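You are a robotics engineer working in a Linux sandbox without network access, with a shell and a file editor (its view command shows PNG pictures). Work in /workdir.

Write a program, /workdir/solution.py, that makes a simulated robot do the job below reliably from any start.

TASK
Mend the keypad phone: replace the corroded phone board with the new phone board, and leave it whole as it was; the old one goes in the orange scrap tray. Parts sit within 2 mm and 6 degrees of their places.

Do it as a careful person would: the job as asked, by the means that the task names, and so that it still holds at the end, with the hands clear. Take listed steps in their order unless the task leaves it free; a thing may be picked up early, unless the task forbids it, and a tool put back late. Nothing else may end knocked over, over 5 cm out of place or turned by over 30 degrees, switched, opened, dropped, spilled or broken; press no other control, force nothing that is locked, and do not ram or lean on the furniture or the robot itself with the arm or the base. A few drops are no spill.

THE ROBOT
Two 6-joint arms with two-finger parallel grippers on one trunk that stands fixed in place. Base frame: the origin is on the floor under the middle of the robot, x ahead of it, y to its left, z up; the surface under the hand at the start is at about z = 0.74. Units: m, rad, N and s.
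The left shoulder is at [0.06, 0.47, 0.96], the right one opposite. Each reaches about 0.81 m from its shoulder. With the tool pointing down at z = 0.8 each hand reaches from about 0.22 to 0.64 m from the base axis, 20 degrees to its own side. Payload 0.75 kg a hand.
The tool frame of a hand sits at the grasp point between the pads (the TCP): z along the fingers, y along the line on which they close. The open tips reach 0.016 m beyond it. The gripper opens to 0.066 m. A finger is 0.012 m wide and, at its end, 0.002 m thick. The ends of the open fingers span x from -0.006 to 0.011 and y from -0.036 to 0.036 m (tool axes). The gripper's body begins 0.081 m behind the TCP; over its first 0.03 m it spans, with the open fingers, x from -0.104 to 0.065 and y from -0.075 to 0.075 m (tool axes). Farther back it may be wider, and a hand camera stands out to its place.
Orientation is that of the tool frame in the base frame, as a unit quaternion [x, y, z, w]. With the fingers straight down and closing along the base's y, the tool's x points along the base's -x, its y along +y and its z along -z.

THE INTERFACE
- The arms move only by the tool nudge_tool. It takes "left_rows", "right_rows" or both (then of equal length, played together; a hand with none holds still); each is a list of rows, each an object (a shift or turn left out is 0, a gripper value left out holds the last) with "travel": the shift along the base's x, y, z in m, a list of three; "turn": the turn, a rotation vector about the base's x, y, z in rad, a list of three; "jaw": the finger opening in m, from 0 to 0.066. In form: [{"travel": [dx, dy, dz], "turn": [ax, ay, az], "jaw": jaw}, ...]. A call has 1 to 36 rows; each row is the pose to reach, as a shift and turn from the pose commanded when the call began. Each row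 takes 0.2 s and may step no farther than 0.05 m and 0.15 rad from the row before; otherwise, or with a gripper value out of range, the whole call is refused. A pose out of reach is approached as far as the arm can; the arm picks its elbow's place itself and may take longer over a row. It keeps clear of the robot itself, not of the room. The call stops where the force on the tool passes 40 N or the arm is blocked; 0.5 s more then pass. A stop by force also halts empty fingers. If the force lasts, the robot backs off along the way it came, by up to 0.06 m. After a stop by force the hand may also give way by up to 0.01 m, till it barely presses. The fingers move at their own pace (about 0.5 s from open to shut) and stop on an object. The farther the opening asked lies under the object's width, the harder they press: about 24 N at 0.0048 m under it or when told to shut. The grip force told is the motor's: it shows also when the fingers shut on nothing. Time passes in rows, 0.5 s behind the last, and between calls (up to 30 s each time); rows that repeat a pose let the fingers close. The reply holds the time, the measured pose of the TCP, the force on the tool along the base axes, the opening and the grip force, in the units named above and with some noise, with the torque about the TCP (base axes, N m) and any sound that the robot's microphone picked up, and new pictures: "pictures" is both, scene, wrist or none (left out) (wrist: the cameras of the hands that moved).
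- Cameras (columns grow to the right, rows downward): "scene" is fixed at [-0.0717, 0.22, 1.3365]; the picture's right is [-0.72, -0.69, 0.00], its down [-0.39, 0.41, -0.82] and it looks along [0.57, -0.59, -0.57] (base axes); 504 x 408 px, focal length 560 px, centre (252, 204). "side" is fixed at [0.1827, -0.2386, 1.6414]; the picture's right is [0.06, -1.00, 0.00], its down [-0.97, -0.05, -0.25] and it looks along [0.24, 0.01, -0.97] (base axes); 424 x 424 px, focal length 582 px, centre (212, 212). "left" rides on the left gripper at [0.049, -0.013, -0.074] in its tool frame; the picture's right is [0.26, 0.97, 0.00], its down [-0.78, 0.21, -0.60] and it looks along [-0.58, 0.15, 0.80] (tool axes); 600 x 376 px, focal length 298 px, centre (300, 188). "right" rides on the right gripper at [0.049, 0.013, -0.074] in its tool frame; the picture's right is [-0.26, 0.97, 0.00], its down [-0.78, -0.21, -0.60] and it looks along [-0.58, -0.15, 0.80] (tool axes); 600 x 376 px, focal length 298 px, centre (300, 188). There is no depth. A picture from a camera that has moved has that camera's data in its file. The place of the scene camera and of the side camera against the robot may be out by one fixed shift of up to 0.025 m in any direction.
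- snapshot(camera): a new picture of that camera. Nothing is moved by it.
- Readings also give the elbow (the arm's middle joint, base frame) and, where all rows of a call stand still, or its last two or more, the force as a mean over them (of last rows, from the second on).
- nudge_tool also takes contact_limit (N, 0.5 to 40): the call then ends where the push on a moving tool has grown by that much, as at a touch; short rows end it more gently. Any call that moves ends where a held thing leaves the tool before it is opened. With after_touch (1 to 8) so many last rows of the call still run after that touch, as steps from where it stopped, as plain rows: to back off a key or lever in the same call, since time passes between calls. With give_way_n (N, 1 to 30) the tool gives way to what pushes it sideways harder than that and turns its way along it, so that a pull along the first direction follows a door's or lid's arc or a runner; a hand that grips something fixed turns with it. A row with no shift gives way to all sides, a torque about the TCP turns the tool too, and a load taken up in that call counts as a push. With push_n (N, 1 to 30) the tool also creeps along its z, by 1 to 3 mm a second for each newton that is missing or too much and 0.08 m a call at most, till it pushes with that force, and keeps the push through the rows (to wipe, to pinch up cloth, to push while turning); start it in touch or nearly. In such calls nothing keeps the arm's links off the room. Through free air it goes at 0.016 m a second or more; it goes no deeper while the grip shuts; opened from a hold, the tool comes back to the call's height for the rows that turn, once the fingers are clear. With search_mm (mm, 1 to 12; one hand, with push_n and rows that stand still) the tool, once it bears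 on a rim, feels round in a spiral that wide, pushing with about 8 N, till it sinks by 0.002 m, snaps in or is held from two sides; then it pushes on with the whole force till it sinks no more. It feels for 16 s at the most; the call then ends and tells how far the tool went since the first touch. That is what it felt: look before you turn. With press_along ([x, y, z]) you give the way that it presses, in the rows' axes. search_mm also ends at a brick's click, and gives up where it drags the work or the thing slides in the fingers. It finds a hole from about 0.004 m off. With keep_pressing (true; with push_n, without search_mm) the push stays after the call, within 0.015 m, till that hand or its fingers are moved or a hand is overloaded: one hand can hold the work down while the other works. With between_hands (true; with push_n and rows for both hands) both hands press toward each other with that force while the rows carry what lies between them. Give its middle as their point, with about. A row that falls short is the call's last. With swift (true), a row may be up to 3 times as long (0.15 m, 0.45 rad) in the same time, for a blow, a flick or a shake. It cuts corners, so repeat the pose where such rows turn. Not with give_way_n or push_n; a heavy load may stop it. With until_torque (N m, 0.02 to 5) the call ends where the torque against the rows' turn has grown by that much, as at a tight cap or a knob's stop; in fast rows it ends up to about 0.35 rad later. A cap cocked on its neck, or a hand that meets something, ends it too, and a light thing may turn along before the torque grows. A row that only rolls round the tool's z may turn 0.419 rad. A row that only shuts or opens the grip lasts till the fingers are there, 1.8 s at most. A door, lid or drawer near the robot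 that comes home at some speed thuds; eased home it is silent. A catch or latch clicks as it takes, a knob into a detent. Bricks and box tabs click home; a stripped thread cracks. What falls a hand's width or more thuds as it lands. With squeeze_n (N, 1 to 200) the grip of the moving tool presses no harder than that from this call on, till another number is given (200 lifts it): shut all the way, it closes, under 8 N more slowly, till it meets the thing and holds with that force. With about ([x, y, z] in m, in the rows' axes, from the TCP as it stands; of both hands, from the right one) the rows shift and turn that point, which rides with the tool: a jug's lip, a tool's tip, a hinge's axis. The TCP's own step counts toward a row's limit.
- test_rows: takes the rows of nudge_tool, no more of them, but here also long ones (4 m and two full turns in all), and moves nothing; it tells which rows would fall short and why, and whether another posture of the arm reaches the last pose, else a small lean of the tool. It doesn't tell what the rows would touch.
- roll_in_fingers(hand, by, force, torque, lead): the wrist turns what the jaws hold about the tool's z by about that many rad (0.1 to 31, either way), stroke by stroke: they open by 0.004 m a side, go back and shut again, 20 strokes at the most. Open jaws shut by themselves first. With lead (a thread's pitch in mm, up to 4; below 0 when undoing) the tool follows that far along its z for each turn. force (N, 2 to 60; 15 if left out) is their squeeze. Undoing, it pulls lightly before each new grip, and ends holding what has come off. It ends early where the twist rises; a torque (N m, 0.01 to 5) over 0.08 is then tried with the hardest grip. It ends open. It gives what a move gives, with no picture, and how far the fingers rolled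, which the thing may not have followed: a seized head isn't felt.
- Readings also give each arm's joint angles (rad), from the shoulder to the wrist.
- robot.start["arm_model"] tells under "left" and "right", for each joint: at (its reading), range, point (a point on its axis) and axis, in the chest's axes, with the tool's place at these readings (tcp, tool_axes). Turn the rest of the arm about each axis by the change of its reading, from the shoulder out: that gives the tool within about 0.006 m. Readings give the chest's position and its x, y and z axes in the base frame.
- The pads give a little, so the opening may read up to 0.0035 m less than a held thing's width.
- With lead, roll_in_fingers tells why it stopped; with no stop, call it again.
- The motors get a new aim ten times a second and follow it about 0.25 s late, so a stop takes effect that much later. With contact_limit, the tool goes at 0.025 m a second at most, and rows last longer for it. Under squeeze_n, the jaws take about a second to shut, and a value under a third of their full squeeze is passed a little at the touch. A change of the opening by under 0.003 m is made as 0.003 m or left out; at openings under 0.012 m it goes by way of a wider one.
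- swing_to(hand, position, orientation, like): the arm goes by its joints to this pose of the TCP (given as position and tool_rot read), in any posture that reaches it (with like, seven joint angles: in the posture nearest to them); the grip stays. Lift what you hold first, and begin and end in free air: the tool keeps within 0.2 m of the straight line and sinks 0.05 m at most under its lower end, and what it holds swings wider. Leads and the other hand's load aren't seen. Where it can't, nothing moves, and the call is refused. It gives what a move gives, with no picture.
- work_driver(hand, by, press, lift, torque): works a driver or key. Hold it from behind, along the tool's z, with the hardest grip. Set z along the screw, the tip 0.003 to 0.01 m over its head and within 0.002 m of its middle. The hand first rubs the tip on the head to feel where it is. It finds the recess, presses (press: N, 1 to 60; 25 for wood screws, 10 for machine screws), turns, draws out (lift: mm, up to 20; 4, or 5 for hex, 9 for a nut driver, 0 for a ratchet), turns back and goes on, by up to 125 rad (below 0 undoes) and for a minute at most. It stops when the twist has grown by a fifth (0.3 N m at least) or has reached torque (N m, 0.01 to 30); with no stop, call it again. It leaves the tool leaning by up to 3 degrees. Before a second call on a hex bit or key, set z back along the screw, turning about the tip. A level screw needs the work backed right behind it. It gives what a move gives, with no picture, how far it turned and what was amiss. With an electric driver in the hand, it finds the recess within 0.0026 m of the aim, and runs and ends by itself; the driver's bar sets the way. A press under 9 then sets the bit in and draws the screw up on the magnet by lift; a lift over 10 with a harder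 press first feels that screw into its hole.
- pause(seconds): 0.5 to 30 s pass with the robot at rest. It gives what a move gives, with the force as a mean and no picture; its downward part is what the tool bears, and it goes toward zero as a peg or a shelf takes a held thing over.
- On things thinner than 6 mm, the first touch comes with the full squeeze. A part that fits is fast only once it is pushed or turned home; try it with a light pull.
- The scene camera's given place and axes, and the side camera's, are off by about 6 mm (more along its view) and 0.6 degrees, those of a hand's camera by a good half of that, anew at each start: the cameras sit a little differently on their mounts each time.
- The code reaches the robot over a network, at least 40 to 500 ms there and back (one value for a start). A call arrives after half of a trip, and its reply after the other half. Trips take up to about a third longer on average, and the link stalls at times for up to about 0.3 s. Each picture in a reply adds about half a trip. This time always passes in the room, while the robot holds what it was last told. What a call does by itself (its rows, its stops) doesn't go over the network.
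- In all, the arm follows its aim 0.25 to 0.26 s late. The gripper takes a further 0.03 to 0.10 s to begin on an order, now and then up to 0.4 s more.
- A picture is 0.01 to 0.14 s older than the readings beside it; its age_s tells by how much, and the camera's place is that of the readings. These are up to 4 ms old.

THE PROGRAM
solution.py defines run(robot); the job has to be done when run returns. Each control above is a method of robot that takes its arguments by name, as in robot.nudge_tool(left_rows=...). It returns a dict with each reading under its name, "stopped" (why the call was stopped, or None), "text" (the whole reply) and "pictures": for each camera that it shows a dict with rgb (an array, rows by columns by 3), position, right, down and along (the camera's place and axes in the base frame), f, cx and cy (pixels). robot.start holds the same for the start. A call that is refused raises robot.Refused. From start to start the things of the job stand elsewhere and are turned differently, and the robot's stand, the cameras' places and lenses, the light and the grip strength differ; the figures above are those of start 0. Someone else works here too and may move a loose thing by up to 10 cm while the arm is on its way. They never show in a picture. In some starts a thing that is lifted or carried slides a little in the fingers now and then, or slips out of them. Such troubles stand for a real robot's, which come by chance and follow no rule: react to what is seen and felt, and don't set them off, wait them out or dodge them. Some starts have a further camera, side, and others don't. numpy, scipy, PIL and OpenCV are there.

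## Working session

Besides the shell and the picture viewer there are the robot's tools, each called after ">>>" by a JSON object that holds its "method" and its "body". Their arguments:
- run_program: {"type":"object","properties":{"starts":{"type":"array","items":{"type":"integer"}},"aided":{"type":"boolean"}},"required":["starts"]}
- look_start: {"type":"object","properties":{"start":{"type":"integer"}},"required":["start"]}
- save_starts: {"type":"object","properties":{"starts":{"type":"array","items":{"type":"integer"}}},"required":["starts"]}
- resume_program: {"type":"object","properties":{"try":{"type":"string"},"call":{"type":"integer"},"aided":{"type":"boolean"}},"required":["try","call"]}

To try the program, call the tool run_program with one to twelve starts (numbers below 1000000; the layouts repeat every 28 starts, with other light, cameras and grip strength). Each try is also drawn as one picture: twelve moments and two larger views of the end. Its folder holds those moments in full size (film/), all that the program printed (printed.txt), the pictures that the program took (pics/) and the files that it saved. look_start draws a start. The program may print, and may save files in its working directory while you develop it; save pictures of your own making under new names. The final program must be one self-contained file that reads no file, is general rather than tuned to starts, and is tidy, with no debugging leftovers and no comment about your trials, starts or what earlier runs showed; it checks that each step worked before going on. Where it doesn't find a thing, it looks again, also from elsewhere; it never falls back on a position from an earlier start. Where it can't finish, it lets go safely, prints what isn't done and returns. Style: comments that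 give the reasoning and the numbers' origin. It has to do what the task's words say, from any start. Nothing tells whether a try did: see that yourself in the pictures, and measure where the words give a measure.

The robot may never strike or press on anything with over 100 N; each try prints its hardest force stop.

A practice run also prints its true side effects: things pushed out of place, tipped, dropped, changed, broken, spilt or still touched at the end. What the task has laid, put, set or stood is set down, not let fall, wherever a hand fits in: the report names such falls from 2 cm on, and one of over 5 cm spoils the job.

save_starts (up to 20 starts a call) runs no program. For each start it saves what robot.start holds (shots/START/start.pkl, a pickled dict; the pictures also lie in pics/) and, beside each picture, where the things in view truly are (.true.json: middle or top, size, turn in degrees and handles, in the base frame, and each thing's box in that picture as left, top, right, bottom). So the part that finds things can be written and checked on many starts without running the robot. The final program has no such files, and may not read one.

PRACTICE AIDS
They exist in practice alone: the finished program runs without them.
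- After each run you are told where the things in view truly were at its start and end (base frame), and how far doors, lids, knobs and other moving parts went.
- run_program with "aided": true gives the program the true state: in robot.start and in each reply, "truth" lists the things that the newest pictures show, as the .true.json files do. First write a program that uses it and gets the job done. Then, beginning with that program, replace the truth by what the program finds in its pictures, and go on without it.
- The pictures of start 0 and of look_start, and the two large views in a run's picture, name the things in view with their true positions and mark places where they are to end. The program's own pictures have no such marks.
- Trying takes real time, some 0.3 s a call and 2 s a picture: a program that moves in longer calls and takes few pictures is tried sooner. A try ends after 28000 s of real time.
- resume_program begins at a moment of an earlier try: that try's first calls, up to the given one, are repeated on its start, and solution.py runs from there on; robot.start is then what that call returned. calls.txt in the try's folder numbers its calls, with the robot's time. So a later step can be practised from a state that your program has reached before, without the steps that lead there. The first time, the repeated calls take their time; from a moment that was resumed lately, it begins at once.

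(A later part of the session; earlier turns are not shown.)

```bash
cd /workdir; sed -n 241,332p runs/072_start208/out.txt | cut -c1-160 | grep -v "check_hold\|deepen"; ls runs/072_start208/film
```

```text
STEP 6 old board
    move c263 travel<seek_around<seek [0.0 0.0 61.0|0.0 0.0 0.0] err [0.6 -0.2 0.9|-0.1 -0.0 0.1] b -1.6 w 52.1
    move c264 travel<seek_around<seek [-19.5 139.8 -0.9|-0.1 -0.3 -0.1] err [-0.5 2.0 2.6|0.2 -1.0 0.2] b -0.8 w 65.9
  #47 c265 measure<spot<seek_around old board 50 0.31 BAD d [-63.2 -40.6 -4.2|0.7 -5.1 12.2] hand [82.2 28.6 129.5|-0.6 4.0 -12.9] sd [ 0.5s
  #47 c265 measure<spot<seek_around old board 50 0.30 BAD d [-50.0 -38.9 -1.0|1.0 -0.9 12.6] hand [59.4 31.0 119.7|-0.9 -0.2 -13.2] sd [ 0.3s
  #47 c265 measure<spot<seek_around old board 54 0.32 BAD d [-36.7 -37.9 -4.2|0.6 -6.4 12.1] hand [54.5 31.4 91.8|-0.6 5.4 -12.7] sd [ 0.4s
  #47 c265 measure<spot<seek_around old board 53 0.80 BAD d [3.4 -34.5 3.6|-17.9 24.0 12.8] hand [-38.2 -7.0 146.0|62.3 -29.2 -3.3] sd [ 0.3s
  #47 c265 measure<spot<seek_around old board 30 0.52 BAD d [-28.0 90.8 -1.3|-2.2 -0.8 8.2] hand [66.2 99.1 -47.0|-42.6 3.0 -7.1] sd [ 0.2s
    move c266 travel<seek_around<seek [41.1 -71.7 -2.6|-0.2 1.0 -0.2] err [1.8 -3.4 -0.5|-0.0 0.6 -0.6] b 0.1 w 65.9
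  #48 c267 measure<spot<seek_around old board 48 0.41 BAD d [55.2 -78.1 -4.4|-12.4 -9.8 -17.1] hand [11.6 -25.5 131.3|12.2 10.5 15.8] sd [ 0.3s
  #48 c267 measure<spot<seek_around old board 43 0.37 BAD d [58.8 -83.0 14.6|-5.1 -18.2 -14.4] hand [14.0 -0.9 103.4|4.8 18.8 13.1] sd [ 0.3s
  #48 c267 measure<spot<seek_around old board 39 0.59 BAD d [71.0 -86.7 -2.4|-19.8 -1.5 -17.3] hand [-25.4 -28.1 90.4|19.7 2.4 16.1] sd [ 0.4s
  #48 c267 measure<spot<seek_around old board 52 0.46 BAD d [1.3 -40.2 -0.5|2.5 -4.3 -1.6] hand [71.9 -2.0 88.3|42.4 5.6 -0.7] sd [ 0.4s
  #48 c267 measure<spot<seek_around old board 42 0.35 BAD d [26.2 67.6 -0.5|-4.3 -1.5 3.7] hand [44.7 70.2 4.6|-40.8 3.2 -3.9] sd [ 0.4s
    move c268 travel<seek_around<seek [-3.0 143.4 0.5|8.4 -9.2 0.5] err [-1.2 3.4 1.5|0.2 -1.0 0.8] b -0.7 w 65.9
  #49 c269 measure<spot<seek_around old board 22 0.85 BAD d [68.1 -88.0 -3.8|0.9 -2.0 -19.6] hand [-76.3 145.0 134.2|9.1 -6.1 19.5] sd [ 0.4s
  #49 c269 measure<spot<seek_around old board 22 0.88 BAD d [70.6 -82.1 -2.8|1.4 -2.7 -18.9] hand [-74.2 140.4 120.7|8.6 -5.5 18.8] sd [ 0.4s
  #49 c269 measure<spot<seek_around old board 17 0.85 BAD d [76.1 -69.6 -0.6|1.7 -2.1 -19.1] hand [-78.1 125.9 90.6|8.3 -6.1 19.1] sd [ 0.5s
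  #49 c269 measure<spot<seek_around old board 16 0.67 BAD d [95.0 32.8 -0.2|3.5 0.7 -12.4] hand [-38.7 26.0 196.3|50.7 -4.4 8.8] sd [ 0.3s
  #49 c269 measure<spot<seek_around old board 0 0.00 BAD d [0.0 0.0 -0.0|0.0 0.0 0.0] hand [63.8 246.0 -102.5|-36.4 -8.8 4.4] sd [ 0.1s
    move c270 travel<seek_around<seek [-38.1 -73.7 -1.5|-8.6 9.5 -0.9] err [-1.8 -2.4 -1.2|-0.4 0.5 -0.8] b 0.5 w 65.9
  #50 c271 measure<spot<seek_around old board 50 0.29 BAD d [-31.2 -33.6 -0.0|-0.7 0.5 12.5] hand [34.1 22.7 129.0|0.4 0.0 -14.1] sd [ 1.4s
  #50 c271 measure<spot<seek_around old board 46 0.37 BAD d [-61.1 -121.9 0.4|6.6 2.9 -87.1] hand [-127.9 69.8 100.1|-7.2 -2.9 85.5] sd [ 1.7s
  #50 c271 measure<spot<seek_around old board 53 0.35 BAD d [-25.3 -36.7 2.5|-0.7 4.5 13.0] hand [23.5 27.9 89.1|0.5 -4.0 -14.6] sd [ 2.3s
  #50 c271 measure<spot<seek_around old board 44 0.57 BAD d [2.6 -34.3 2.6|-17.3 19.2 10.4] hand [-25.3 -6.2 143.9|61.6 -21.7 -3.1] sd [ 1.2s
  #50 c271 measure<spot<seek_around old board 37 0.47 BAD d [5.7 119.4 0.6|2.8 1.0 71.6] hand [72.4 3.8 -52.7|-42.0 27.5 -69.4] sd [ 1.0s
    move c272 travel<seek_around<seek [42.4 -67.2 1.2|0.4 -0.5 0.8] err [1.4 -3.0 -1.9|0.1 0.6 -0.4] b 0.6 w 65.9
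  #51 c273 measure<spot<seek_around old board 113 0.59 BAD d [24.0 -105.2 -0.6|-13.2 12.7 71.3] hand [-3.4 -12.7 132.3|13.8 -12.0 -72.3] sd [ 1.1s
  #51 c273 measure<spot<seek_around old board 81 0.45 BAD d [21.2 -117.6 3.0|1.1 3.9 69.0] hand [43.2 3.6 114.5|-0.6 -3.4 -70.2] sd [ 1.1s
  #51 c273 measure<spot<seek_around old board 100 0.54 BAD d [30.3 -102.1 -7.0|-8.6 5.6 70.2] hand [15.0 -5.9 98.9|9.1 -5.0 -71.3] sd [ 1.3s
  #51 c273 measure<spot<seek_around old board 103 0.54 BAD d [59.0 22.3 3.8|-8.6 9.3 -98.4] hand [67.8 -0.2 89.3|-28.9 38.5 -72.8] sd [ 1.3s
  #51 c273 measure<spot<seek_around old board 62 0.41 BAD d [55.6 71.8 -0.9|9.3 5.4 69.3] hand [67.5 14.0 -4.0|-48.2 22.5 -69.2] sd [ 1.0s
    move c274 travel<seek_around<seek [-2.6 143.0 1.9|8.3 -9.2 0.3] err [-0.0 3.3 2.4|0.3 -0.9 0.9] b -1.5 w 65.9
  #52 c275 measure<spot<seek_around old board 42 1.00 BAD d [30.0 -113.9 -0.9|3.5 5.8 71.6] hand [175.0 61.7 134.8|-2.0 -19.4 -70.5] sd [ 1.0s
  #52 c275 measure<spot<seek_around old board 39 1.00 BAD d [31.1 -109.5 0.9|2.3 13.0 70.0] hand [155.4 71.8 134.8|-0.6 -26.6 -68.6] sd [ 1.2s
  #52 c275 measure<spot<seek_around old board 25 0.74 BAD d [36.7 -95.4 -1.0|-0.6 3.0 69.7] hand [154.7 56.0 100.1|2.3 -16.6 -69.2] sd [ 1.8s
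  #52 c275 measure<spot<seek_around old board 39 1.00 BAD d [60.6 -1.2 2.5|10.0 -5.7 76.6] hand [87.2 21.4 182.8|29.1 -38.2 -74.2] sd [ 0.8s
  #52 c275 measure<spot<seek_around old board 0 0.00 BAD d [0.0 0.0 0.0|-0.0 0.0 -0.0] hand [65.0 246.6 -101.8|-36.3 -8.7 4.3] sd [ 0.5s
    move c276 travel<seek_around<seek [60.7 -72.8 -2.4|-1.6 -0.2 -1.0] err [1.0 -3.7 -0.1|-0.1 0.5 -0.4] b -1.1 w 65.9
  #53 c277 measure<spot<seek_around old board 50 0.26 BAD d [-28.6 -39.5 -0.2|-0.8 0.8 13.3] hand [132.0 2.0 131.6|6.4 -10.9 -14.5] sd [ 1.0s
  #53 c277 measure<spot<seek_around old board 56 0.29 BAD d [-25.7 -42.2 2.4|-6.6 -0.7 -165.8] hand [-122.3 -5.5 125.0|-6.0 14.7 -15.0] sd [ 0.9s
  #53 c277 measure<spot<seek_around old board 54 0.35 BAD d [-5.9 -44.2 3.3|8.2 4.4 -167.9] hand [-120.8 -19.6 74.4|-2.7 4.5 -13.1] sd [ 1.1s
  #53 c277 measure<spot<seek_around old board 79 0.41 BAD d [-38.3 105.1 -1.9|-4.6 10.8 -153.4] hand [-96.9 142.9 169.3|-41.1 23.6 -26.2] sd [ 0.8s
  #53 c277 measure<spot<seek_around old board 11 0.26 BAD d [61.9 118.8 0.1|1.5 -1.4 127.2] hand [17.1 -93.5 -50.3|32.5 27.3 53.5] sd [ 0.8s
    move c278 travel<seek_around<seek [-160.9 2.3 0.1|-6.9 9.3 0.4] err [-1.0 1.3 -0.0|0.0 -0.4 -0.7] b 0.3 w 65.9
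  #54 c279 measure<spot<seek_around old board 43 0.35 BAD d [-58.7 -37.5 -0.9|-0.7 -1.4 12.1] hand [9.0 37.4 130.8|0.6 1.0 -13.5] sd [ 1.4s
  #54 c279 measure<spot<seek_around old board 40 0.34 BAD d [-53.1 -36.7 -0.8|-1.1 -0.1 12.1] hand [0.4 37.3 119.1|1.1 -0.3 -13.6] sd [ 1.4s
  #54 c279 measure<spot<seek_around old board 33 0.37 BAD d [-41.1 -35.1 -0.6|-1.7 -0.2 12.1] hand [-11.5 37.9 92.3|1.6 -0.1 -13.6] sd [ 1.2s
  #54 c279 measure<spot<seek_around old board 68 0.51 BAD d [-48.0 98.9 -0.3|0.9 1.7 19.8] hand [-24.8 -89.5 147.7|43.7 -9.4 -19.1] sd [ 0.9s
  #54 c279 measure<spot<seek_around old board 30 0.75 BAD d [-5.2 115.6 0.4|-2.2 -1.1 -103.0] hand [-71.5 -47.5 -51.1|37.4 -27.5 -74.1] sd [ 0.9s
    move c280 travel<seek_around<seek [161.9 -89.8 0.0|-0.0 0.4 0.7] err [-1.7 -1.2 -0.3|-0.2 1.4 0.1] b -1.1 w 65.9
  #55 c281 measure<spot<seek_around old board 99 0.52 BAD d [14.5 -104.2 2.5|-4.6 17.9 65.2] hand [5.7 -57.4 140.3|5.3 -16.5 -65.8] sd [ 0.6s
  #55 c281 measure<spot<seek_around old board 156 0.84  d [24.5 -105.4 9.4|-17.6 25.2 70.8] hand [-21.9 -64.0 111.7|18.4 -23.8 -71.2] sd [ 0.6s
  HOLD old board 0 [2] first 6.1 best 10.1 [50.3 34.0 21.9|-17.7 25.1 71.3] yaw 180 lean 20
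    move c282 travel<visit<locate [-162.1 0.0 10.0|0.0 0.0 0.0] err [-0.1 0.4 -1.4|-0.1 -0.2 0.0] b 0.3 w 65.9
    move c285 travel<visit<locate [94.5 -20.1 -48.4|-0.8 -0.8 -8.0] err [0.9 -1.6 0.6|-0.4 0.0 0.0] b -0.7 w 65.9
    move c286 travel<visit<locate [-0.9 1.6 -20.6|0.4 -0.0 -0.0] err [-0.3 -0.8 0.2|0.1 -0.2 -0.0] b 1.1 w 65.9
  #56 c287 measure<spot<follow old board 106 0.76  d [-2.1 -4.3 8.7|0.4 4.2 0.6] hand [-24.1 5.4 31.6|-1.3 -33.1 -0.4] sd [ 0.3s
  #56 c287 measure<spot<in_tray scrap tray 0 0.00 BAD d [0.0 -0.0 0.0|0.0 -0.0 0.0] hand [53.6 -171.7 79.6|-0.5 -0.8 72.5] sd [ 0.1s
    move c288 grip<pick<remove [8.7 10.8 -0.5|-12.2 4.9 0.1] err [-1.0 -0.0 -0.9|0.0 -0.0 -0.2] b -1.0 w 52.1
  #57 c289 measure<spot<follow old board 131 0.94  d [1.6 2.3 -1.7|0.1 -0.8 0.7] hand [-14.0 -1.2 39.2|-0.2 -19.3 -0.8] sd [ 0.4s
    move c290 grip<pick<remove [-3.5 -4.9 -28.6|0.9 0.3 0.6] err [-2.2 0.4 -4.0|-0.1 0.6 0.1] b 0.8 w 52.1
  #58 c291 measure<spot<follow old board 131 0.91  d [0.3 -0.4 0.3|1.0 0.5 -0.2] hand [-1.9 2.6 8.1|-0.4 -20.3 0.7] sd [ 0.2s
    settle 1 calls [-2.7 0.6 -2.1|0.3 -0.2 0.7] -> [-0.5 -0.0 0.9|-0.1 0.2 0.1] b -0.9
    move c293 grip<pick<remove [-0.2 -1.4 -7.7|0.1 -0.2 -0.1] err [-0.1 0.1 -0.3|-0.1 0.2 0.1] b 0.6 w 52.1
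    settle 0 calls [-0.1 0.1 -0.2|-0.1 0.2 0.1] -> [-0.1 0.1 -0.2|-0.1 0.2 0.1] b 0.6
  #59 c295 measure<spot<follow old board 126 0.88  d [-0.2 -0.3 -0.2|-0.0 0.0 0.1] hand [-0.5 0.1 3.9|0.1 -19.9 0.0] sd [ 0.0s
    sink c296 1.2 [0.2 0.2 -0.1|-0.0 -0.0 -0.2] b -0.2
    jaws c298 [0.3 0.0 -0.0|0.1 -0.1 0.0] w 42.1 g 21.4 b -0.9
    move c299 pick<remove [0.0 0.0 4.0|0.0 0.0 0.0] err [-0.1 -0.2 -1.0|-0.0 0.2 -0.0] b -1.2 w 42.1
    move c300 pick<remove [0.1 0.2 5.0|0.0 -0.2 0.0] err [-0.1 -0.2 -0.1|-0.1 0.1 -0.1] b -0.2 w 42.1
    move c302 travel<visit<lay_aside [0.0 0.0 51.2|0.0 0.0 0.0] err [1.0 0.1 -0.2|-0.1 0.2 -0.1] b -1.6 w 42.1
    move c303 travel<visit<lay_aside [-93.7 0.0 10.0|0.0 0.0 0.0] err [1.2 0.6 -0.5|-0.2 -0.5 0.0] b 0.0 w 42.1
    move c306 travel<visit<lay_aside [56.9 114.9 -24.7|12.2 -6.4 4.9] err [-0.5 1.8 -2.8|-0.1 -0.1 1.0] b -0.7 w 42.1
  #61 c307 measure<spot<follow scrap tray 59 1.00  d [6.9 -8.2 0.3|0.0 -0.2 0.2] hand [16.8 -44.9 71.8|-0.3 -0.6 0.8] sd [ 0.2s
    move c308 travel<set_down<lay_aside [-22.6 44.3 -5.7|0.8 -8.2 -0.6] err [-0.6 0.5 -1.5|-0.2 -0.3 0.6] b 0.4 w 42.1
    move c309 set_down<lay_aside<remove [2.2 1.3 -39.3|0.2 0.3 -0.6] err [1.8 -1.5 -1.9|-0.0 0.1 -0.1] b -1.2 w 42.1
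    settle 2 calls [2.5 -0.6 3.1|-0.0 0.1 -0.1] -> [0.9 -0.2 0.1|0.1 0.0 -0.2] b 0.1
    sink c312 3.0 [-0.4 -0.8 -3.9|-0.2 0.1 0.1] b 0.7
    jaws c316 [-0.4 -0.1 -0.0|0.1 0.1 0.1] w 47.0 g 0.1 b 0.0
    move c317 let_go<set_down<lay_aside [0.0 0.0 12.5|0.0 0.0 0.0] err [-1.5 -1.5 -4.4|-0.5 0.3 -0.2] b -1.7 w 47.0
    move c318 travel<lay_aside<remove [0.0 0.0 48.4|0.0 0.0 0.0] err [0.3 0.4 1.0|0.2 -0.1 0.0] b -1.2 w 47.0
    move c319 travel<lay_aside<remove [-0.3 -0.4 -1.0|-0.2 0.1 -0.0] err [0.2 -0.9 0.8|-0.1 -0.0 -0.0] b -0.0 w 47.0
  #62 c320 measure<lay_aside<remove old board 127 0.84  d [0.2 0.6 -7.1|-1.3 -4.3 1.0] hand [-7.0 -4.6 63.8|1.5 -14.5 -1.1] sd [ 0.2s
  #62 c320 measure<spot<in_tray scrap tray 149 1.00  d [-1.2 0.1 -1.5|0.1 -0.4 -0.1] hand [-3.1 -2.5 72.2|-0.5 -7.9 0.3] sd [ 0.4s
CHECKPOINT 7 call 321
STEP 7 screen
00_0s.png
01_39s.png
02_61s.png
03_96s.png
04_140s.png
05_175s.png
06_244s.png
07_302s.png
08_427s.png
09_587s.png
10_655s.png
11_759s.png
```

View /workdir/runs/072_start208/film.png

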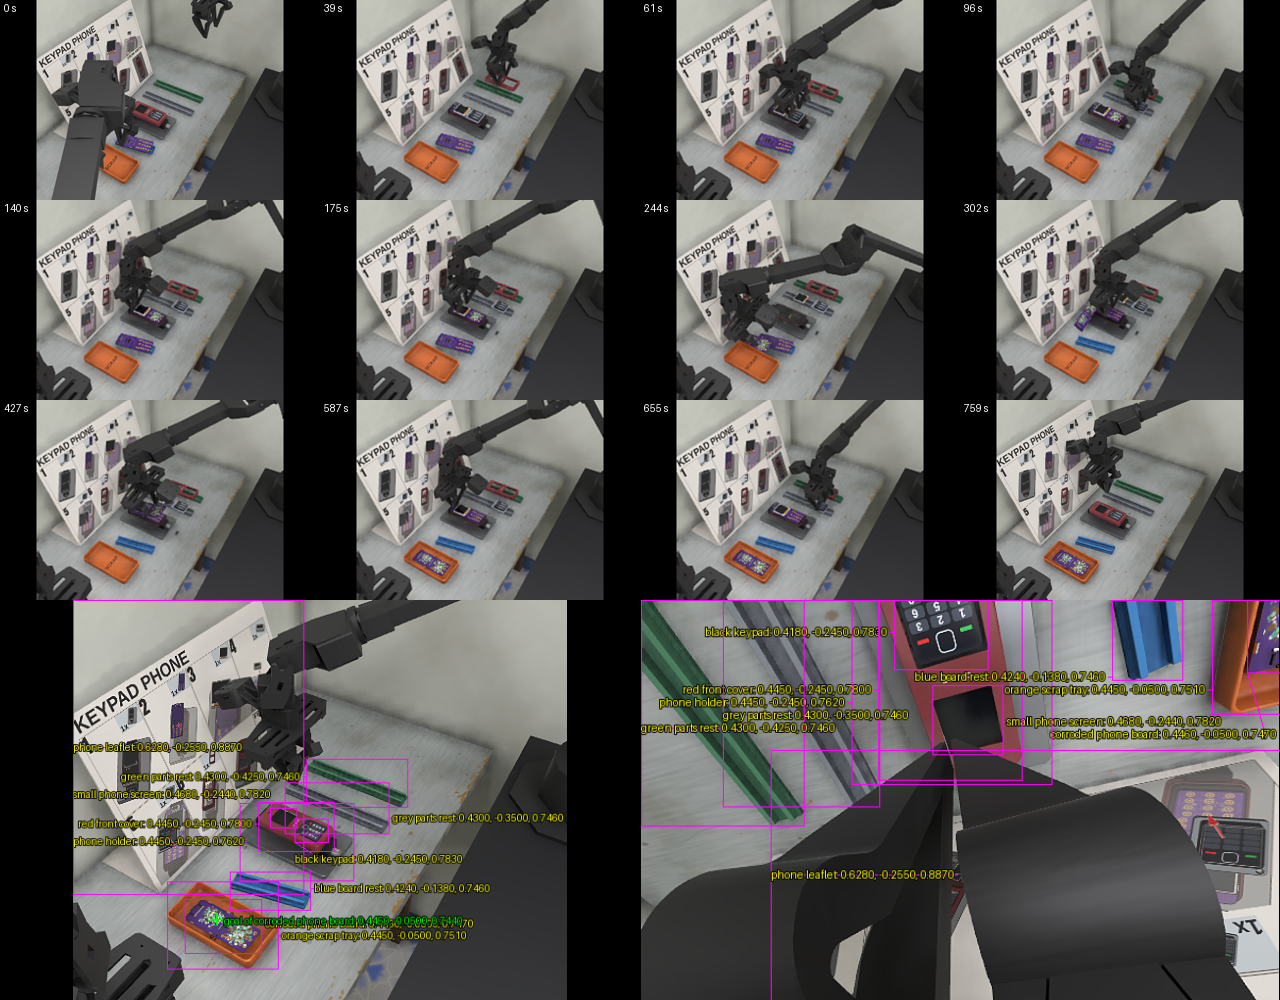

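>>> {"method": "run_program", "body": {"starts": [214,215,216,217,219,220,221,222,224,225,226,227]}}

```text
start 214: the program ran to its end; ended at 782 s after 582 calls; force stops 0; side effects: none; picture: runs/073_start214/film.png
truly, at the start (base frame, m): new phone board middle [0.456, -0.156, 0.755], turned -88.0 degrees; small phone screen middle [0.467, -0.245, 0.782], turned -90.0 degrees; black keypad middle [0.418, -0.245, 0.783], turned -90.0 degrees; red front cover middle [0.445, -0.245, 0.78], turned -90.0 degrees; scrap top [0.445, -0.05, 0.744], turned -90.0 degrees; woofer middle [0.315, 0.105, 0.756], turned -90.0 degrees; woofer middle [0.405, 0.105, 0.756], turned -90.0 degrees; orange scrap tray middle [0.445, -0.05, 0.751], turned -90.0 degrees; tweeter middle [0.49, 0.105, 0.752], turned -90.0 degrees; green parts rest middle [0.43, -0.425, 0.746], turned -90.0 degrees; grey parts rest middle [0.43, -0.35, 0.746], turned -90.0 degrees; grey front panel middle [0.405, 0.197, 0.748], turned -90.0 degrees; blue board rest middle [0.455, -0.156, 0.746], turned -88.0 degrees; phone holder middle [0.445, -0.245, 0.762], turned -90.0 degrees; phone leaflet middle [0.617, -0.301, 0.887], turned -87.0 degrees; brown speaker cabinet middle [0.405, 0.3, 0.771], turned -90.0 degrees
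truly, at the end (base frame, m): new phone board middle [0.446, -0.245, 0.779], turned -91.0 degrees; small phone screen middle [0.467, -0.245, 0.782], turned -90.0 degrees; black keypad middle [0.418, -0.245, 0.783], turned -90.0 degrees; red front cover middle [0.445, -0.245, 0.78], turned -90.0 degrees; corroded phone board middle [0.446, -0.047, 0.747], turned -90.0 degrees; scrap top [0.445, -0.048, 0.744], turned -90.0 degrees; phone holder middle [0.445, -0.245, 0.762], turned -90.0 degrees; blue board rest middle [0.455, -0.156, 0.746], turned -88.0 degrees; phone leaflet middle [0.617, -0.301, 0.887], turned -87.0 degrees; grey parts rest middle [0.43, -0.35, 0.746], turned -90.0 degrees; green parts rest middle [0.43, -0.425, 0.746], turned -90.0 degrees; orange scrap tray middle [0.445, -0.048, 0.751], turned -90.0 degrees; woofer middle [0.315, 0.105, 0.756], turned -90.0 degrees; brown speaker cabinet middle [0.405, 0.3, 0.771], turned -90.0 degrees; grey front panel middle [0.405, 0.197, 0.748], turned -90.0 degrees; woofer middle [0.405, 0.105, 0.756], turned -90.0 degrees
The phone is mended and the old board is in the tray.
calls 582 pics 110 640s

start 215: the program ran to its end; ended at 781 s after 572 calls; force stops 0; side effects: none; picture: runs/073_start215/film.png
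truly, at the start (base frame, m): new phone board middle [0.464, -0.144, 0.755], turned -81.0 degrees; small phone screen middle [0.467, -0.245, 0.782], turned -90.0 degrees; black keypad middle [0.418, -0.245, 0.783], turned -90.0 degrees; red front cover middle [0.445, -0.245, 0.78], turned -90.0 degrees; scrap top [0.445, -0.05, 0.744], turned -90.0 degrees; woofer middle [0.315, 0.105, 0.756], turned -90.0 degrees; woofer middle [0.405, 0.105, 0.756], turned -90.0 degrees; orange scrap tray middle [0.445, -0.05, 0.751], turned -90.0 degrees; tweeter middle [0.49, 0.105, 0.752], turned -90.0 degrees; grey front panel middle [0.405, 0.197, 0.748], turned -90.0 degrees; blue board rest middle [0.463, -0.145, 0.746], turned -81.0 degrees; green parts rest middle [0.43, -0.425, 0.746], turned -90.0 degrees; grey parts rest middle [0.43, -0.35, 0.746], turned -90.0 degrees; phone holder middle [0.445, -0.245, 0.762], turned -90.0 degrees; brown speaker cabinet middle [0.405, 0.3, 0.771], turned -90.0 degrees; phone leaflet middle [0.622, -0.217, 0.887], turned -89.0 degrees
truly, at the end (base frame, m): new phone board middle [0.446, -0.245, 0.779], turned -90.0 degrees; small phone screen middle [0.467, -0.245, 0.782], turned -90.0 degrees; black keypad middle [0.418, -0.245, 0.783], turned -90.0 degrees; red front cover middle [0.445, -0.245, 0.78], turned -90.0 degrees; corroded phone board middle [0.447, -0.05, 0.747], turned -90.0 degrees; scrap top [0.445, -0.05, 0.744], turned -90.0 degrees; phone holder middle [0.445, -0.245, 0.762], turned -90.0 degrees; phone leaflet middle [0.622, -0.217, 0.887], turned -89.0 degrees; blue board rest middle [0.463, -0.145, 0.746], turned -81.0 degrees; grey parts rest middle [0.43, -0.35, 0.746], turned -90.0 degrees; green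 parts rest middle [0.43, -0.425, 0.746], turned -90.0 degrees; orange scrap tray middle [0.445, -0.05, 0.751], turned -90.0 degrees; woofer middle [0.315, 0.105, 0.756], turned -90.0 degrees; brown speaker cabinet middle [0.405, 0.3, 0.771], turned -90.0 degrees; grey front panel middle [0.405, 0.197, 0.748], turned -90.0 degrees; woofer middle [0.405, 0.105, 0.756], turned -90.0 degrees
The phone is mended and the old board is in the tray.
calls 572 pics 101 672s

start 216: the program ran to its end; ended at 694 s after 584 calls; force stops 0; side effects: none; picture: runs/073_start216/film.png
truly, at the start (base frame, m): new phone board middle [0.378, -0.145, 0.755], turned -77.0 degrees; small phone screen middle [0.467, -0.245, 0.782], turned -90.0 degrees; black keypad middle [0.418, -0.245, 0.783], turned -90.0 degrees; red front cover middle [0.445, -0.245, 0.78], turned -90.0 degrees; scrap top [0.445, -0.05, 0.744], turned -90.0 degrees; woofer middle [0.315, 0.105, 0.756], turned -90.0 degrees; blue board rest middle [0.377, -0.145, 0.746], turned -77.0 degrees; orange scrap tray middle [0.445, -0.05, 0.751], turned -90.0 degrees; woofer middle [0.405, 0.105, 0.756], turned -90.0 degrees; grey parts rest middle [0.43, -0.35, 0.746], turned -90.0 degrees; green parts rest middle [0.43, -0.425, 0.746], turned -90.0 degrees; phone holder middle [0.445, -0.245, 0.762], turned -90.0 degrees; tweeter middle [0.49, 0.105, 0.752], turned -90.0 degrees; grey front panel middle [0.405, 0.197, 0.748], turned -90.0 degrees; phone leaflet middle [0.628, -0.27, 0.887], turned -88.0 degrees; brown speaker cabinet middle [0.405, 0.3, 0.771], turned -90.0 degrees
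truly, at the end (base frame, m): new phone board middle [0.447, -0.245, 0.779], turned -90.0 degrees; small phone screen middle [0.467, -0.245, 0.782], turned -89.0 degrees; black keypad middle [0.418, -0.245, 0.783], turned -90.0 degrees; red front cover middle [0.445, -0.245, 0.78], turned -90.0 degrees; corroded phone board middle [0.444, -0.049, 0.747], turned -90.0 degrees; scrap top [0.445, -0.048, 0.744], turned -91.0 degrees; phone holder middle [0.445, -0.245, 0.762], turned -90.0 degrees; grey parts rest middle [0.43, -0.35, 0.746], turned -90.0 degrees; phone leaflet middle [0.628, -0.27, 0.887], turned -88.0 degrees; blue board rest middle [0.377, -0.145, 0.746], turned -77.0 degrees; green parts rest middle [0.43, -0.425, 0.746], turned -90.0 degrees; orange scrap tray middle [0.445, -0.048, 0.751], turned -91.0 degrees; woofer middle [0.315, 0.105, 0.756], turned -90.0 degrees; brown speaker cabinet middle [0.405, 0.3, 0.771], turned -90.0 degrees; grey front panel middle [0.405, 0.197, 0.748], turned -90.0 degrees; woofer middle [0.405, 0.105, 0.756], turned -90.0 degrees
The phone is mended and the old board is in the tray.
calls 584 pics 100 601s

start 217: the program ran to its end; ended at 720 s after 556 calls; force stops 0; side effects: none; picture: runs/073_start217/film.png
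truly, at the start (base frame, m): new phone board middle [0.471, -0.139, 0.755], turned -94.0 degrees; small phone screen middle [0.467, -0.245, 0.782], turned -90.0 degrees; black keypad middle [0.418, -0.245, 0.783], turned -90.0 degrees; red front cover middle [0.445, -0.245, 0.78], turned -90.0 degrees; scrap top [0.445, -0.05, 0.744], turned -90.0 degrees; grey parts rest middle [0.43, -0.35, 0.746], turned -90.0 degrees; green parts rest middle [0.43, -0.425, 0.746], turned -90.0 degrees; woofer middle [0.315, 0.105, 0.756], turned -90.0 degrees; orange scrap tray middle [0.445, -0.05, 0.751], turned -90.0 degrees; phone holder middle [0.445, -0.245, 0.762], turned -90.0 degrees; woofer middle [0.405, 0.105, 0.756], turned -90.0 degrees; phone leaflet middle [0.616, -0.234, 0.887], turned -91.0 degrees; blue board rest middle [0.47, -0.139, 0.746], turned -94.0 degrees; tweeter middle [0.49, 0.105, 0.752], turned -90.0 degrees; grey front panel middle [0.405, 0.197, 0.748], turned -90.0 degrees; brown speaker cabinet middle [0.405, 0.3, 0.771], turned -90.0 degrees
truly, at the end (base frame, m): new phone board middle [0.446, -0.245, 0.779], turned -90.0 degrees; small phone screen middle [0.467, -0.245, 0.782], turned -90.0 degrees; black keypad middle [0.418, -0.245, 0.783], turned -90.0 degrees; red front cover middle [0.445, -0.245, 0.78], turned -90.0 degrees; corroded phone board middle [0.448, -0.052, 0.747], turned -89.0 degrees; scrap top [0.445, -0.051, 0.744], turned -90.0 degrees; phone holder middle [0.445, -0.245, 0.762], turned -90.0 degrees; phone leaflet middle [0.616, -0.234, 0.887], turned -91.0 degrees; blue board rest middle [0.47, -0.139, 0.746], turned -94.0 degrees; grey parts rest middle [0.43, -0.35, 0.746], turned -90.0 degrees; green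 parts rest middle [0.43, -0.425, 0.746], turned -90.0 degrees; orange scrap tray middle [0.445, -0.051, 0.751], turned -90.0 degrees; woofer middle [0.315, 0.105, 0.756], turned -90.0 degrees; brown speaker cabinet middle [0.405, 0.3, 0.771], turned -90.0 degrees; grey front panel middle [0.405, 0.197, 0.748], turned -90.0 degrees; woofer middle [0.405, 0.105, 0.756], turned -90.0 degrees
The phone is mended and the old board is in the tray.
calls 556 pics 98 609s

start 219: the program ran to its end; ended at 661 s after 538 calls; force stops 0; side effects: none; picture: runs/073_start219/film.png
truly, at the start (base frame, m): new phone board middle [0.419, -0.128, 0.755], turned -94.0 degrees; small phone screen middle [0.467, -0.245, 0.782], turned -90.0 degrees; black keypad middle [0.418, -0.245, 0.783], turned -90.0 degrees; red front cover middle [0.445, -0.245, 0.78], turned -90.0 degrees; scrap top [0.445, -0.05, 0.744], turned -90.0 degrees; woofer middle [0.315, 0.105, 0.756], turned -90.0 degrees; woofer middle [0.405, 0.105, 0.756], turned -90.0 degrees; orange scrap tray middle [0.445, -0.05, 0.751], turned -90.0 degrees; tweeter middle [0.49, 0.105, 0.752], turned -90.0 degrees; blue board rest middle [0.418, -0.128, 0.746], turned -94.0 degrees; grey front panel middle [0.405, 0.197, 0.748], turned -90.0 degrees; green parts rest middle [0.43, -0.425, 0.746], turned -90.0 degrees; grey parts rest middle [0.43, -0.35, 0.746], turned -90.0 degrees; phone leaflet middle [0.625, -0.286, 0.887], turned -92.0 degrees; phone holder middle [0.445, -0.245, 0.762], turned -90.0 degrees; brown speaker cabinet middle [0.405, 0.3, 0.771], turned -90.0 degrees
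truly, at the end (base frame, m): new phone board middle [0.447, -0.245, 0.779], turned -90.0 degrees; small phone screen middle [0.468, -0.244, 0.782], turned -90.0 degrees; black keypad middle [0.418, -0.245, 0.783], turned -90.0 degrees; red front cover middle [0.445, -0.245, 0.78], turned -90.0 degrees; corroded phone board middle [0.443, -0.051, 0.747], turned -90.0 degrees; scrap top [0.445, -0.051, 0.744], turned -90.0 degrees; phone holder middle [0.445, -0.245, 0.762], turned -90.0 degrees; phone leaflet middle [0.625, -0.286, 0.887], turned -92.0 degrees; grey parts rest middle [0.43, -0.35, 0.746], turned -90.0 degrees; blue board rest middle [0.418, -0.128, 0.746], turned -94.0 degrees; green parts rest middle [0.43, -0.425, 0.746], turned -90.0 degrees; orange scrap tray middle [0.445, -0.051, 0.751], turned -90.0 degrees; woofer middle [0.315, 0.105, 0.756], turned -90.0 degrees; brown speaker cabinet middle [0.405, 0.3, 0.771], turned -90.0 degrees; grey front panel middle [0.405, 0.197, 0.748], turned -90.0 degrees; woofer middle [0.405, 0.105, 0.756], turned -90.0 degrees
The phone is mended and the old board is in the tray.
calls 538 pics 97 590s

start 220: the program ran to its end; ended at 721 s after 586 calls; force stops 0; side effects: none; picture: runs/073_start220/film.png
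truly, at the start (base frame, m): new phone board middle [0.468, -0.15, 0.755], turned -89.0 degrees; small phone screen middle [0.467, -0.245, 0.782], turned -90.0 degrees; black keypad middle [0.418, -0.245, 0.783], turned -90.0 degrees; red front cover middle [0.445, -0.245, 0.78], turned -90.0 degrees; scrap top [0.445, -0.05, 0.744], turned -90.0 degrees; woofer middle [0.315, 0.105, 0.756], turned -90.0 degrees; woofer middle [0.405, 0.105, 0.756], turned -90.0 degrees; orange scrap tray middle [0.445, -0.05, 0.751], turned -90.0 degrees; tweeter middle [0.49, 0.105, 0.752], turned -90.0 degrees; grey front panel middle [0.405, 0.197, 0.748], turned -90.0 degrees; blue board rest middle [0.467, -0.15, 0.746], turned -89.0 degrees; grey parts rest middle [0.43, -0.35, 0.746], turned -90.0 degrees; green parts rest middle [0.43, -0.425, 0.746], turned -90.0 degrees; phone holder middle [0.445, -0.245, 0.762], turned -90.0 degrees; phone leaflet middle [0.616, -0.264, 0.887], turned -91.0 degrees; brown speaker cabinet middle [0.405, 0.3, 0.771], turned -90.0 degrees
truly, at the end (base frame, m): new phone board middle [0.447, -0.245, 0.779], turned -90.0 degrees; small phone screen middle [0.468, -0.245, 0.782], turned -90.0 degrees; black keypad middle [0.418, -0.245, 0.783], turned -90.0 degrees; red front cover middle [0.445, -0.245, 0.78], turned -90.0 degrees; corroded phone board middle [0.448, -0.049, 0.747], turned -90.0 degrees; scrap top [0.445, -0.049, 0.744], turned -90.0 degrees; phone holder middle [0.445, -0.245, 0.762], turned -90.0 degrees; phone leaflet middle [0.616, -0.264, 0.887], turned -91.0 degrees; blue board rest middle [0.467, -0.15, 0.746], turned -89.0 degrees; grey parts rest middle [0.43, -0.35, 0.746], turned -90.0 degrees; green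 parts rest middle [0.43, -0.425, 0.746], turned -90.0 degrees; orange scrap tray middle [0.445, -0.049, 0.751], turned -90.0 degrees; woofer middle [0.315, 0.105, 0.756], turned -90.0 degrees; brown speaker cabinet middle [0.405, 0.3, 0.771], turned -90.0 degrees; grey front panel middle [0.405, 0.197, 0.748], turned -90.0 degrees; woofer middle [0.405, 0.105, 0.756], turned -90.0 degrees
The phone is mended and the old board is in the tray.
calls 586 pics 103 628s

start 221: the program ran to its end; ended at 655 s after 547 calls; force stops 0; side effects: none; picture: runs/073_start221/film.png
truly, at the start (base frame, m): new phone board middle [0.429, -0.147, 0.755], turned -93.0 degrees; small phone screen middle [0.467, -0.245, 0.782], turned -90.0 degrees; black keypad middle [0.418, -0.245, 0.783], turned -90.0 degrees; red front cover middle [0.445, -0.245, 0.78], turned -90.0 degrees; scrap top [0.445, -0.05, 0.744], turned -90.0 degrees; woofer middle [0.315, 0.105, 0.756], turned -90.0 degrees; woofer middle [0.405, 0.105, 0.756], turned -90.0 degrees; orange scrap tray middle [0.445, -0.05, 0.751], turned -90.0 degrees; tweeter middle [0.49, 0.105, 0.752], turned -90.0 degrees; grey front panel middle [0.405, 0.197, 0.748], turned -90.0 degrees; blue board rest middle [0.428, -0.147, 0.746], turned -93.0 degrees; grey parts rest middle [0.43, -0.35, 0.746], turned -90.0 degrees; green parts rest middle [0.43, -0.425, 0.746], turned -90.0 degrees; phone holder middle [0.445, -0.245, 0.762], turned -90.0 degrees; brown speaker cabinet middle [0.405, 0.3, 0.771], turned -90.0 degrees; phone leaflet middle [0.62, -0.25, 0.887], turned -89.0 degrees
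truly, at the end (base frame, m): new phone board middle [0.447, -0.245, 0.779], turned -90.0 degrees; small phone screen middle [0.467, -0.245, 0.782], turned -90.0 degrees; black keypad middle [0.418, -0.245, 0.783], turned -90.0 degrees; red front cover middle [0.445, -0.245, 0.78], turned -90.0 degrees; corroded phone board middle [0.447, -0.05, 0.747], turned -91.0 degrees; scrap top [0.445, -0.05, 0.744], turned -90.0 degrees; phone holder middle [0.445, -0.245, 0.762], turned -90.0 degrees; phone leaflet middle [0.62, -0.25, 0.887], turned -89.0 degrees; blue board rest middle [0.428, -0.147, 0.746], turned -93.0 degrees; grey parts rest middle [0.43, -0.35, 0.746], turned -90.0 degrees; green parts rest middle [0.43, -0.425, 0.746], turned -90.0 degrees; orange scrap tray middle [0.445, -0.05, 0.751], turned -90.0 degrees; woofer middle [0.315, 0.105, 0.756], turned -90.0 degrees; brown speaker cabinet middle [0.405, 0.3, 0.771], turned -90.0 degrees; grey front panel middle [0.405, 0.197, 0.748], turned -90.0 degrees; woofer middle [0.405, 0.105, 0.756], turned -90.0 degrees
The phone is mended and the old board is in the tray.
calls 547 pics 96 550s

start 222: the program ran to its end; ended at 680 s after 584 calls; force stops 0; side effects: none; picture: runs/073_start222/film.png
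truly, at the start (base frame, m): new phone board middle [0.471, -0.147, 0.755], turned -102.0 degrees; small phone screen middle [0.467, -0.245, 0.782], turned -90.0 degrees; black keypad middle [0.418, -0.245, 0.783], turned -90.0 degrees; red front cover middle [0.445, -0.245, 0.78], turned -90.0 degrees; scrap top [0.445, -0.05, 0.744], turned -90.0 degrees; woofer middle [0.315, 0.105, 0.756], turned -90.0 degrees; woofer middle [0.405, 0.105, 0.756], turned -90.0 degrees; green parts rest middle [0.43, -0.425, 0.746], turned -90.0 degrees; orange scrap tray middle [0.445, -0.05, 0.751], turned -90.0 degrees; grey parts rest middle [0.43, -0.35, 0.746], turned -90.0 degrees; tweeter middle [0.49, 0.105, 0.752], turned -90.0 degrees; grey front panel middle [0.405, 0.197, 0.748], turned -90.0 degrees; phone holder middle [0.445, -0.245, 0.762], turned -90.0 degrees; blue board rest middle [0.47, -0.147, 0.746], turned -102.0 degrees; phone leaflet middle [0.629, -0.235, 0.887], turned -92.0 degrees; brown speaker cabinet middle [0.405, 0.3, 0.771], turned -90.0 degrees
truly, at the end (base frame, m): new phone board middle [0.447, -0.245, 0.779], turned -90.0 degrees; small phone screen middle [0.467, -0.245, 0.782], turned -90.0 degrees; black keypad middle [0.418, -0.245, 0.783], turned -90.0 degrees; red front cover middle [0.445, -0.245, 0.78], turned -90.0 degrees; corroded phone board middle [0.445, -0.049, 0.747], turned -90.0 degrees; scrap top [0.445, -0.049, 0.744], turned -90.0 degrees; phone holder middle [0.445, -0.245, 0.762], turned -90.0 degrees; blue board rest middle [0.47, -0.147, 0.746], turned -102.0 degrees; phone leaflet middle [0.629, -0.235, 0.887], turned -92.0 degrees; grey parts rest middle [0.43, -0.35, 0.746], turned -90.0 degrees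; green parts rest middle [0.43, -0.425, 0.746], turned -90.0 degrees; orange scrap tray middle [0.445, -0.049, 0.751], turned -90.0 degrees; woofer middle [0.315, 0.105, 0.756], turned -90.0 degrees; brown speaker cabinet middle [0.405, 0.3, 0.771], turned -90.0 degrees; grey front panel middle [0.405, 0.197, 0.748], turned -90.0 degrees; woofer middle [0.405, 0.105, 0.756], turned -90.0 degrees
The phone is mended and the old board is in the tray.
calls 584 pics 101 564s

start 224: the program ran to its end; ended at 833 s after 669 calls; force stops 0; side effects: none; picture: runs/073_start224/film.png
truly, at the start (base frame, m): new phone board middle [0.441, -0.15, 0.755], turned -89.0 degrees; small phone screen middle [0.467, -0.245, 0.782], turned -90.0 degrees; black keypad middle [0.418, -0.245, 0.783], turned -90.0 degrees; red front cover middle [0.445, -0.245, 0.78], turned -90.0 degrees; scrap top [0.445, -0.05, 0.744], turned -90.0 degrees; woofer middle [0.315, 0.105, 0.756], turned -90.0 degrees; orange scrap tray middle [0.445, -0.05, 0.751], turned -90.0 degrees; woofer middle [0.405, 0.105, 0.756], turned -90.0 degrees; blue board rest middle [0.44, -0.15, 0.746], turned -89.0 degrees; tweeter middle [0.49, 0.105, 0.752], turned -90.0 degrees; grey front panel middle [0.405, 0.197, 0.748], turned -90.0 degrees; phone holder middle [0.445, -0.245, 0.762], turned -90.0 degrees; green parts rest middle [0.43, -0.425, 0.746], turned -90.0 degrees; grey parts rest middle [0.43, -0.35, 0.746], turned -90.0 degrees; phone leaflet middle [0.625, -0.274, 0.887], turned -88.0 degrees; brown speaker cabinet middle [0.405, 0.3, 0.771], turned -90.0 degrees
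truly, at the end (base frame, m): new phone board middle [0.447, -0.245, 0.779], turned -90.0 degrees; small phone screen middle [0.467, -0.245, 0.782], turned -90.0 degrees; black keypad middle [0.418, -0.245, 0.783], turned -90.0 degrees; red front cover middle [0.445, -0.245, 0.78], turned -90.0 degrees; corroded phone board middle [0.447, -0.05, 0.747], turned -89.0 degrees; scrap top [0.445, -0.05, 0.744], turned -90.0 degrees; phone holder middle [0.445, -0.245, 0.762], turned -90.0 degrees; blue board rest middle [0.44, -0.15, 0.746], turned -89.0 degrees; phone leaflet middle [0.625, -0.274, 0.887], turned -88.0 degrees; grey parts rest middle [0.43, -0.35, 0.746], turned -90.0 degrees; green parts rest middle [0.43, -0.425, 0.746], turned -90.0 degrees; orange scrap tray middle [0.445, -0.05, 0.751], turned -90.0 degrees; woofer middle [0.315, 0.105, 0.756], turned -90.0 degrees; brown speaker cabinet middle [0.405, 0.3, 0.771], turned -90.0 degrees; grey front panel middle [0.405, 0.197, 0.748], turned -90.0 degrees; woofer middle [0.405, 0.105, 0.756], turned -90.0 degrees
The phone is mended and the old board is in the tray.
calls 669 pics 109 683s

start 225: the program ran to its end; ended at 791 s after 606 calls; force stops 0; side effects: none; picture: runs/073_start225/film.png
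truly, at the start (base frame, m): new phone board middle [0.511, -0.149, 0.755], turned -85.0 degrees; small phone screen middle [0.517, -0.245, 0.782], turned -90.0 degrees; black keypad middle [0.468, -0.245, 0.783], turned -90.0 degrees; red front cover middle [0.495, -0.245, 0.78], turned -90.0 degrees; scrap top [0.495, -0.05, 0.744], turned -90.0 degrees; woofer middle [0.365, 0.105, 0.756], turned -90.0 degrees; woofer middle [0.455, 0.105, 0.756], turned -90.0 degrees; orange scrap tray middle [0.495, -0.05, 0.751], turned -90.0 degrees; grey parts rest middle [0.48, -0.35, 0.746], turned -90.0 degrees; green parts rest middle [0.48, -0.425, 0.746], turned -90.0 degrees; phone holder middle [0.495, -0.245, 0.762], turned -90.0 degrees; tweeter middle [0.54, 0.105, 0.752], turned -90.0 degrees; grey front panel middle [0.455, 0.197, 0.748], turned -90.0 degrees; blue board rest middle [0.51, -0.149, 0.746], turned -85.0 degrees; phone leaflet middle [0.674, -0.244, 0.887], turned -91.0 degrees; brown speaker cabinet middle [0.455, 0.3, 0.771], turned -90.0 degrees
truly, at the end (base frame, m): new phone board middle [0.497, -0.245, 0.779], turned -90.0 degrees; small phone screen middle [0.517, -0.245, 0.782], turned -90.0 degrees; black keypad middle [0.468, -0.245, 0.783], turned -90.0 degrees; red front cover middle [0.495, -0.245, 0.78], turned -90.0 degrees; corroded phone board middle [0.495, -0.048, 0.747], turned -90.0 degrees; scrap top [0.495, -0.05, 0.744], turned -90.0 degrees; phone holder middle [0.495, -0.245, 0.762], turned -90.0 degrees; phone leaflet middle [0.674, -0.244, 0.887], turned -91.0 degrees; blue board rest middle [0.51, -0.149, 0.746], turned -85.0 degrees; grey parts rest middle [0.48, -0.35, 0.746], turned -90.0 degrees; green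 parts rest middle [0.48, -0.425, 0.746], turned -90.0 degrees; orange scrap tray middle [0.495, -0.05, 0.751], turned -90.0 degrees; woofer middle [0.365, 0.105, 0.756], turned -90.0 degrees; brown speaker cabinet middle [0.455, 0.3, 0.771], turned -90.0 degrees; grey front panel middle [0.455, 0.197, 0.748], turned -90.0 degrees; woofer middle [0.455, 0.105, 0.756], turned -90.0 degrees
The phone is mended and the old board is in the tray.
calls 606 pics 99 656s

start 226: the program ran to its end; ended at 681 s after 564 calls; force stops 0; side effects: none; picture: runs/073_start226/film.png
truly, at the start (base frame, m): new phone board middle [0.442, -0.144, 0.755], turned -87.0 degrees; small phone screen middle [0.467, -0.245, 0.782], turned -90.0 degrees; black keypad middle [0.418, -0.245, 0.783], turned -90.0 degrees; red front cover middle [0.445, -0.245, 0.78], turned -90.0 degrees; scrap top [0.457, -0.056, 0.744], turned -81.0 degrees; woofer middle [0.315, 0.105, 0.756], turned -90.0 degrees; woofer middle [0.405, 0.105, 0.756], turned -90.0 degrees; orange scrap tray middle [0.457, -0.056, 0.751], turned -81.0 degrees; blue board rest middle [0.441, -0.144, 0.746], turned -87.0 degrees; green parts rest middle [0.43, -0.425, 0.746], turned -90.0 degrees; grey parts rest middle [0.43, -0.35, 0.746], turned -90.0 degrees; tweeter middle [0.49, 0.105, 0.752], turned -90.0 degrees; grey front panel middle [0.405, 0.197, 0.748], turned -90.0 degrees; phone leaflet middle [0.619, -0.243, 0.887], turned -89.0 degrees; phone holder middle [0.445, -0.245, 0.762], turned -90.0 degrees; brown speaker cabinet middle [0.405, 0.3, 0.771], turned -90.0 degrees
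truly, at the end (base frame, m): new phone board middle [0.447, -0.245, 0.779], turned -90.0 degrees; small phone screen middle [0.467, -0.246, 0.782], turned -90.0 degrees; black keypad middle [0.419, -0.245, 0.783], turned -90.0 degrees; red front cover middle [0.445, -0.245, 0.78], turned -90.0 degrees; corroded phone board middle [0.459, -0.057, 0.747], turned -79.0 degrees; scrap top [0.457, -0.056, 0.744], turned -80.0 degrees; phone holder middle [0.445, -0.245, 0.762], turned -90.0 degrees; phone leaflet middle [0.619, -0.243, 0.887], turned -89.0 degrees; blue board rest middle [0.441, -0.144, 0.746], turned -87.0 degrees; grey parts rest middle [0.43, -0.35, 0.746], turned -90.0 degrees; green parts rest middle [0.43, -0.425, 0.746], turned -90.0 degrees; orange scrap tray middle [0.457, -0.056, 0.751], turned -80.0 degrees; woofer middle [0.315, 0.105, 0.756], turned -90.0 degrees; brown speaker cabinet middle [0.405, 0.3, 0.771], turned -90.0 degrees; grey front panel middle [0.405, 0.197, 0.748], turned -90.0 degrees; woofer middle [0.405, 0.105, 0.756], turned -90.0 degrees
The phone is mended and the old board is in the tray.
calls 564 pics 105 568s

start 227: the program ran to its end; ended at 668 s after 539 calls; force stops 0; side effects: none; picture: runs/073_start227/film.png
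truly, at the start (base frame, m): new phone board middle [0.466, -0.139, 0.755], turned -79.0 degrees; small phone screen middle [0.517, -0.245, 0.782], turned -90.0 degrees; black keypad middle [0.468, -0.245, 0.783], turned -90.0 degrees; red front cover middle [0.495, -0.245, 0.78], turned -90.0 degrees; scrap top [0.495, -0.05, 0.744], turned -90.0 degrees; woofer middle [0.365, 0.105, 0.756], turned -90.0 degrees; woofer middle [0.455, 0.105, 0.756], turned -90.0 degrees; green parts rest middle [0.48, -0.425, 0.746], turned -90.0 degrees; orange scrap tray middle [0.495, -0.05, 0.751], turned -90.0 degrees; grey parts rest middle [0.48, -0.35, 0.746], turned -90.0 degrees; grey front panel middle [0.455, 0.197, 0.748], turned -90.0 degrees; tweeter middle [0.54, 0.105, 0.752], turned -90.0 degrees; blue board rest middle [0.465, -0.14, 0.746], turned -79.0 degrees; phone holder middle [0.495, -0.245, 0.762], turned -90.0 degrees; phone leaflet middle [0.679, -0.238, 0.887], turned -92.0 degrees; brown speaker cabinet middle [0.455, 0.3, 0.771], turned -90.0 degrees
truly, at the end (base frame, m): new phone board middle [0.496, -0.245, 0.779], turned -90.0 degrees; small phone screen middle [0.517, -0.245, 0.782], turned -90.0 degrees; black keypad middle [0.467, -0.246, 0.783], turned -90.0 degrees; red front cover middle [0.495, -0.245, 0.78], turned -90.0 degrees; corroded phone board middle [0.497, -0.051, 0.747], turned -90.0 degrees; scrap top [0.495, -0.051, 0.744], turned -90.0 degrees; phone holder middle [0.495, -0.245, 0.762], turned -90.0 degrees; phone leaflet middle [0.679, -0.238, 0.887], turned -92.0 degrees; grey parts rest middle [0.48, -0.35, 0.746], turned -90.0 degrees; blue board rest middle [0.465, -0.14, 0.746], turned -79.0 degrees; green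 parts rest middle [0.48, -0.425, 0.746], turned -90.0 degrees; orange scrap tray middle [0.495, -0.051, 0.751], turned -90.0 degrees; woofer middle [0.365, 0.105, 0.756], turned -90.0 degrees; brown speaker cabinet middle [0.455, 0.3, 0.771], turned -90.0 degrees; grey front panel middle [0.455, 0.197, 0.748], turned -90.0 degrees; woofer middle [0.455, 0.105, 0.756], turned -90.0 degrees
The phone is mended and the old board is in the tray.
calls 539 pics 96 555s
```

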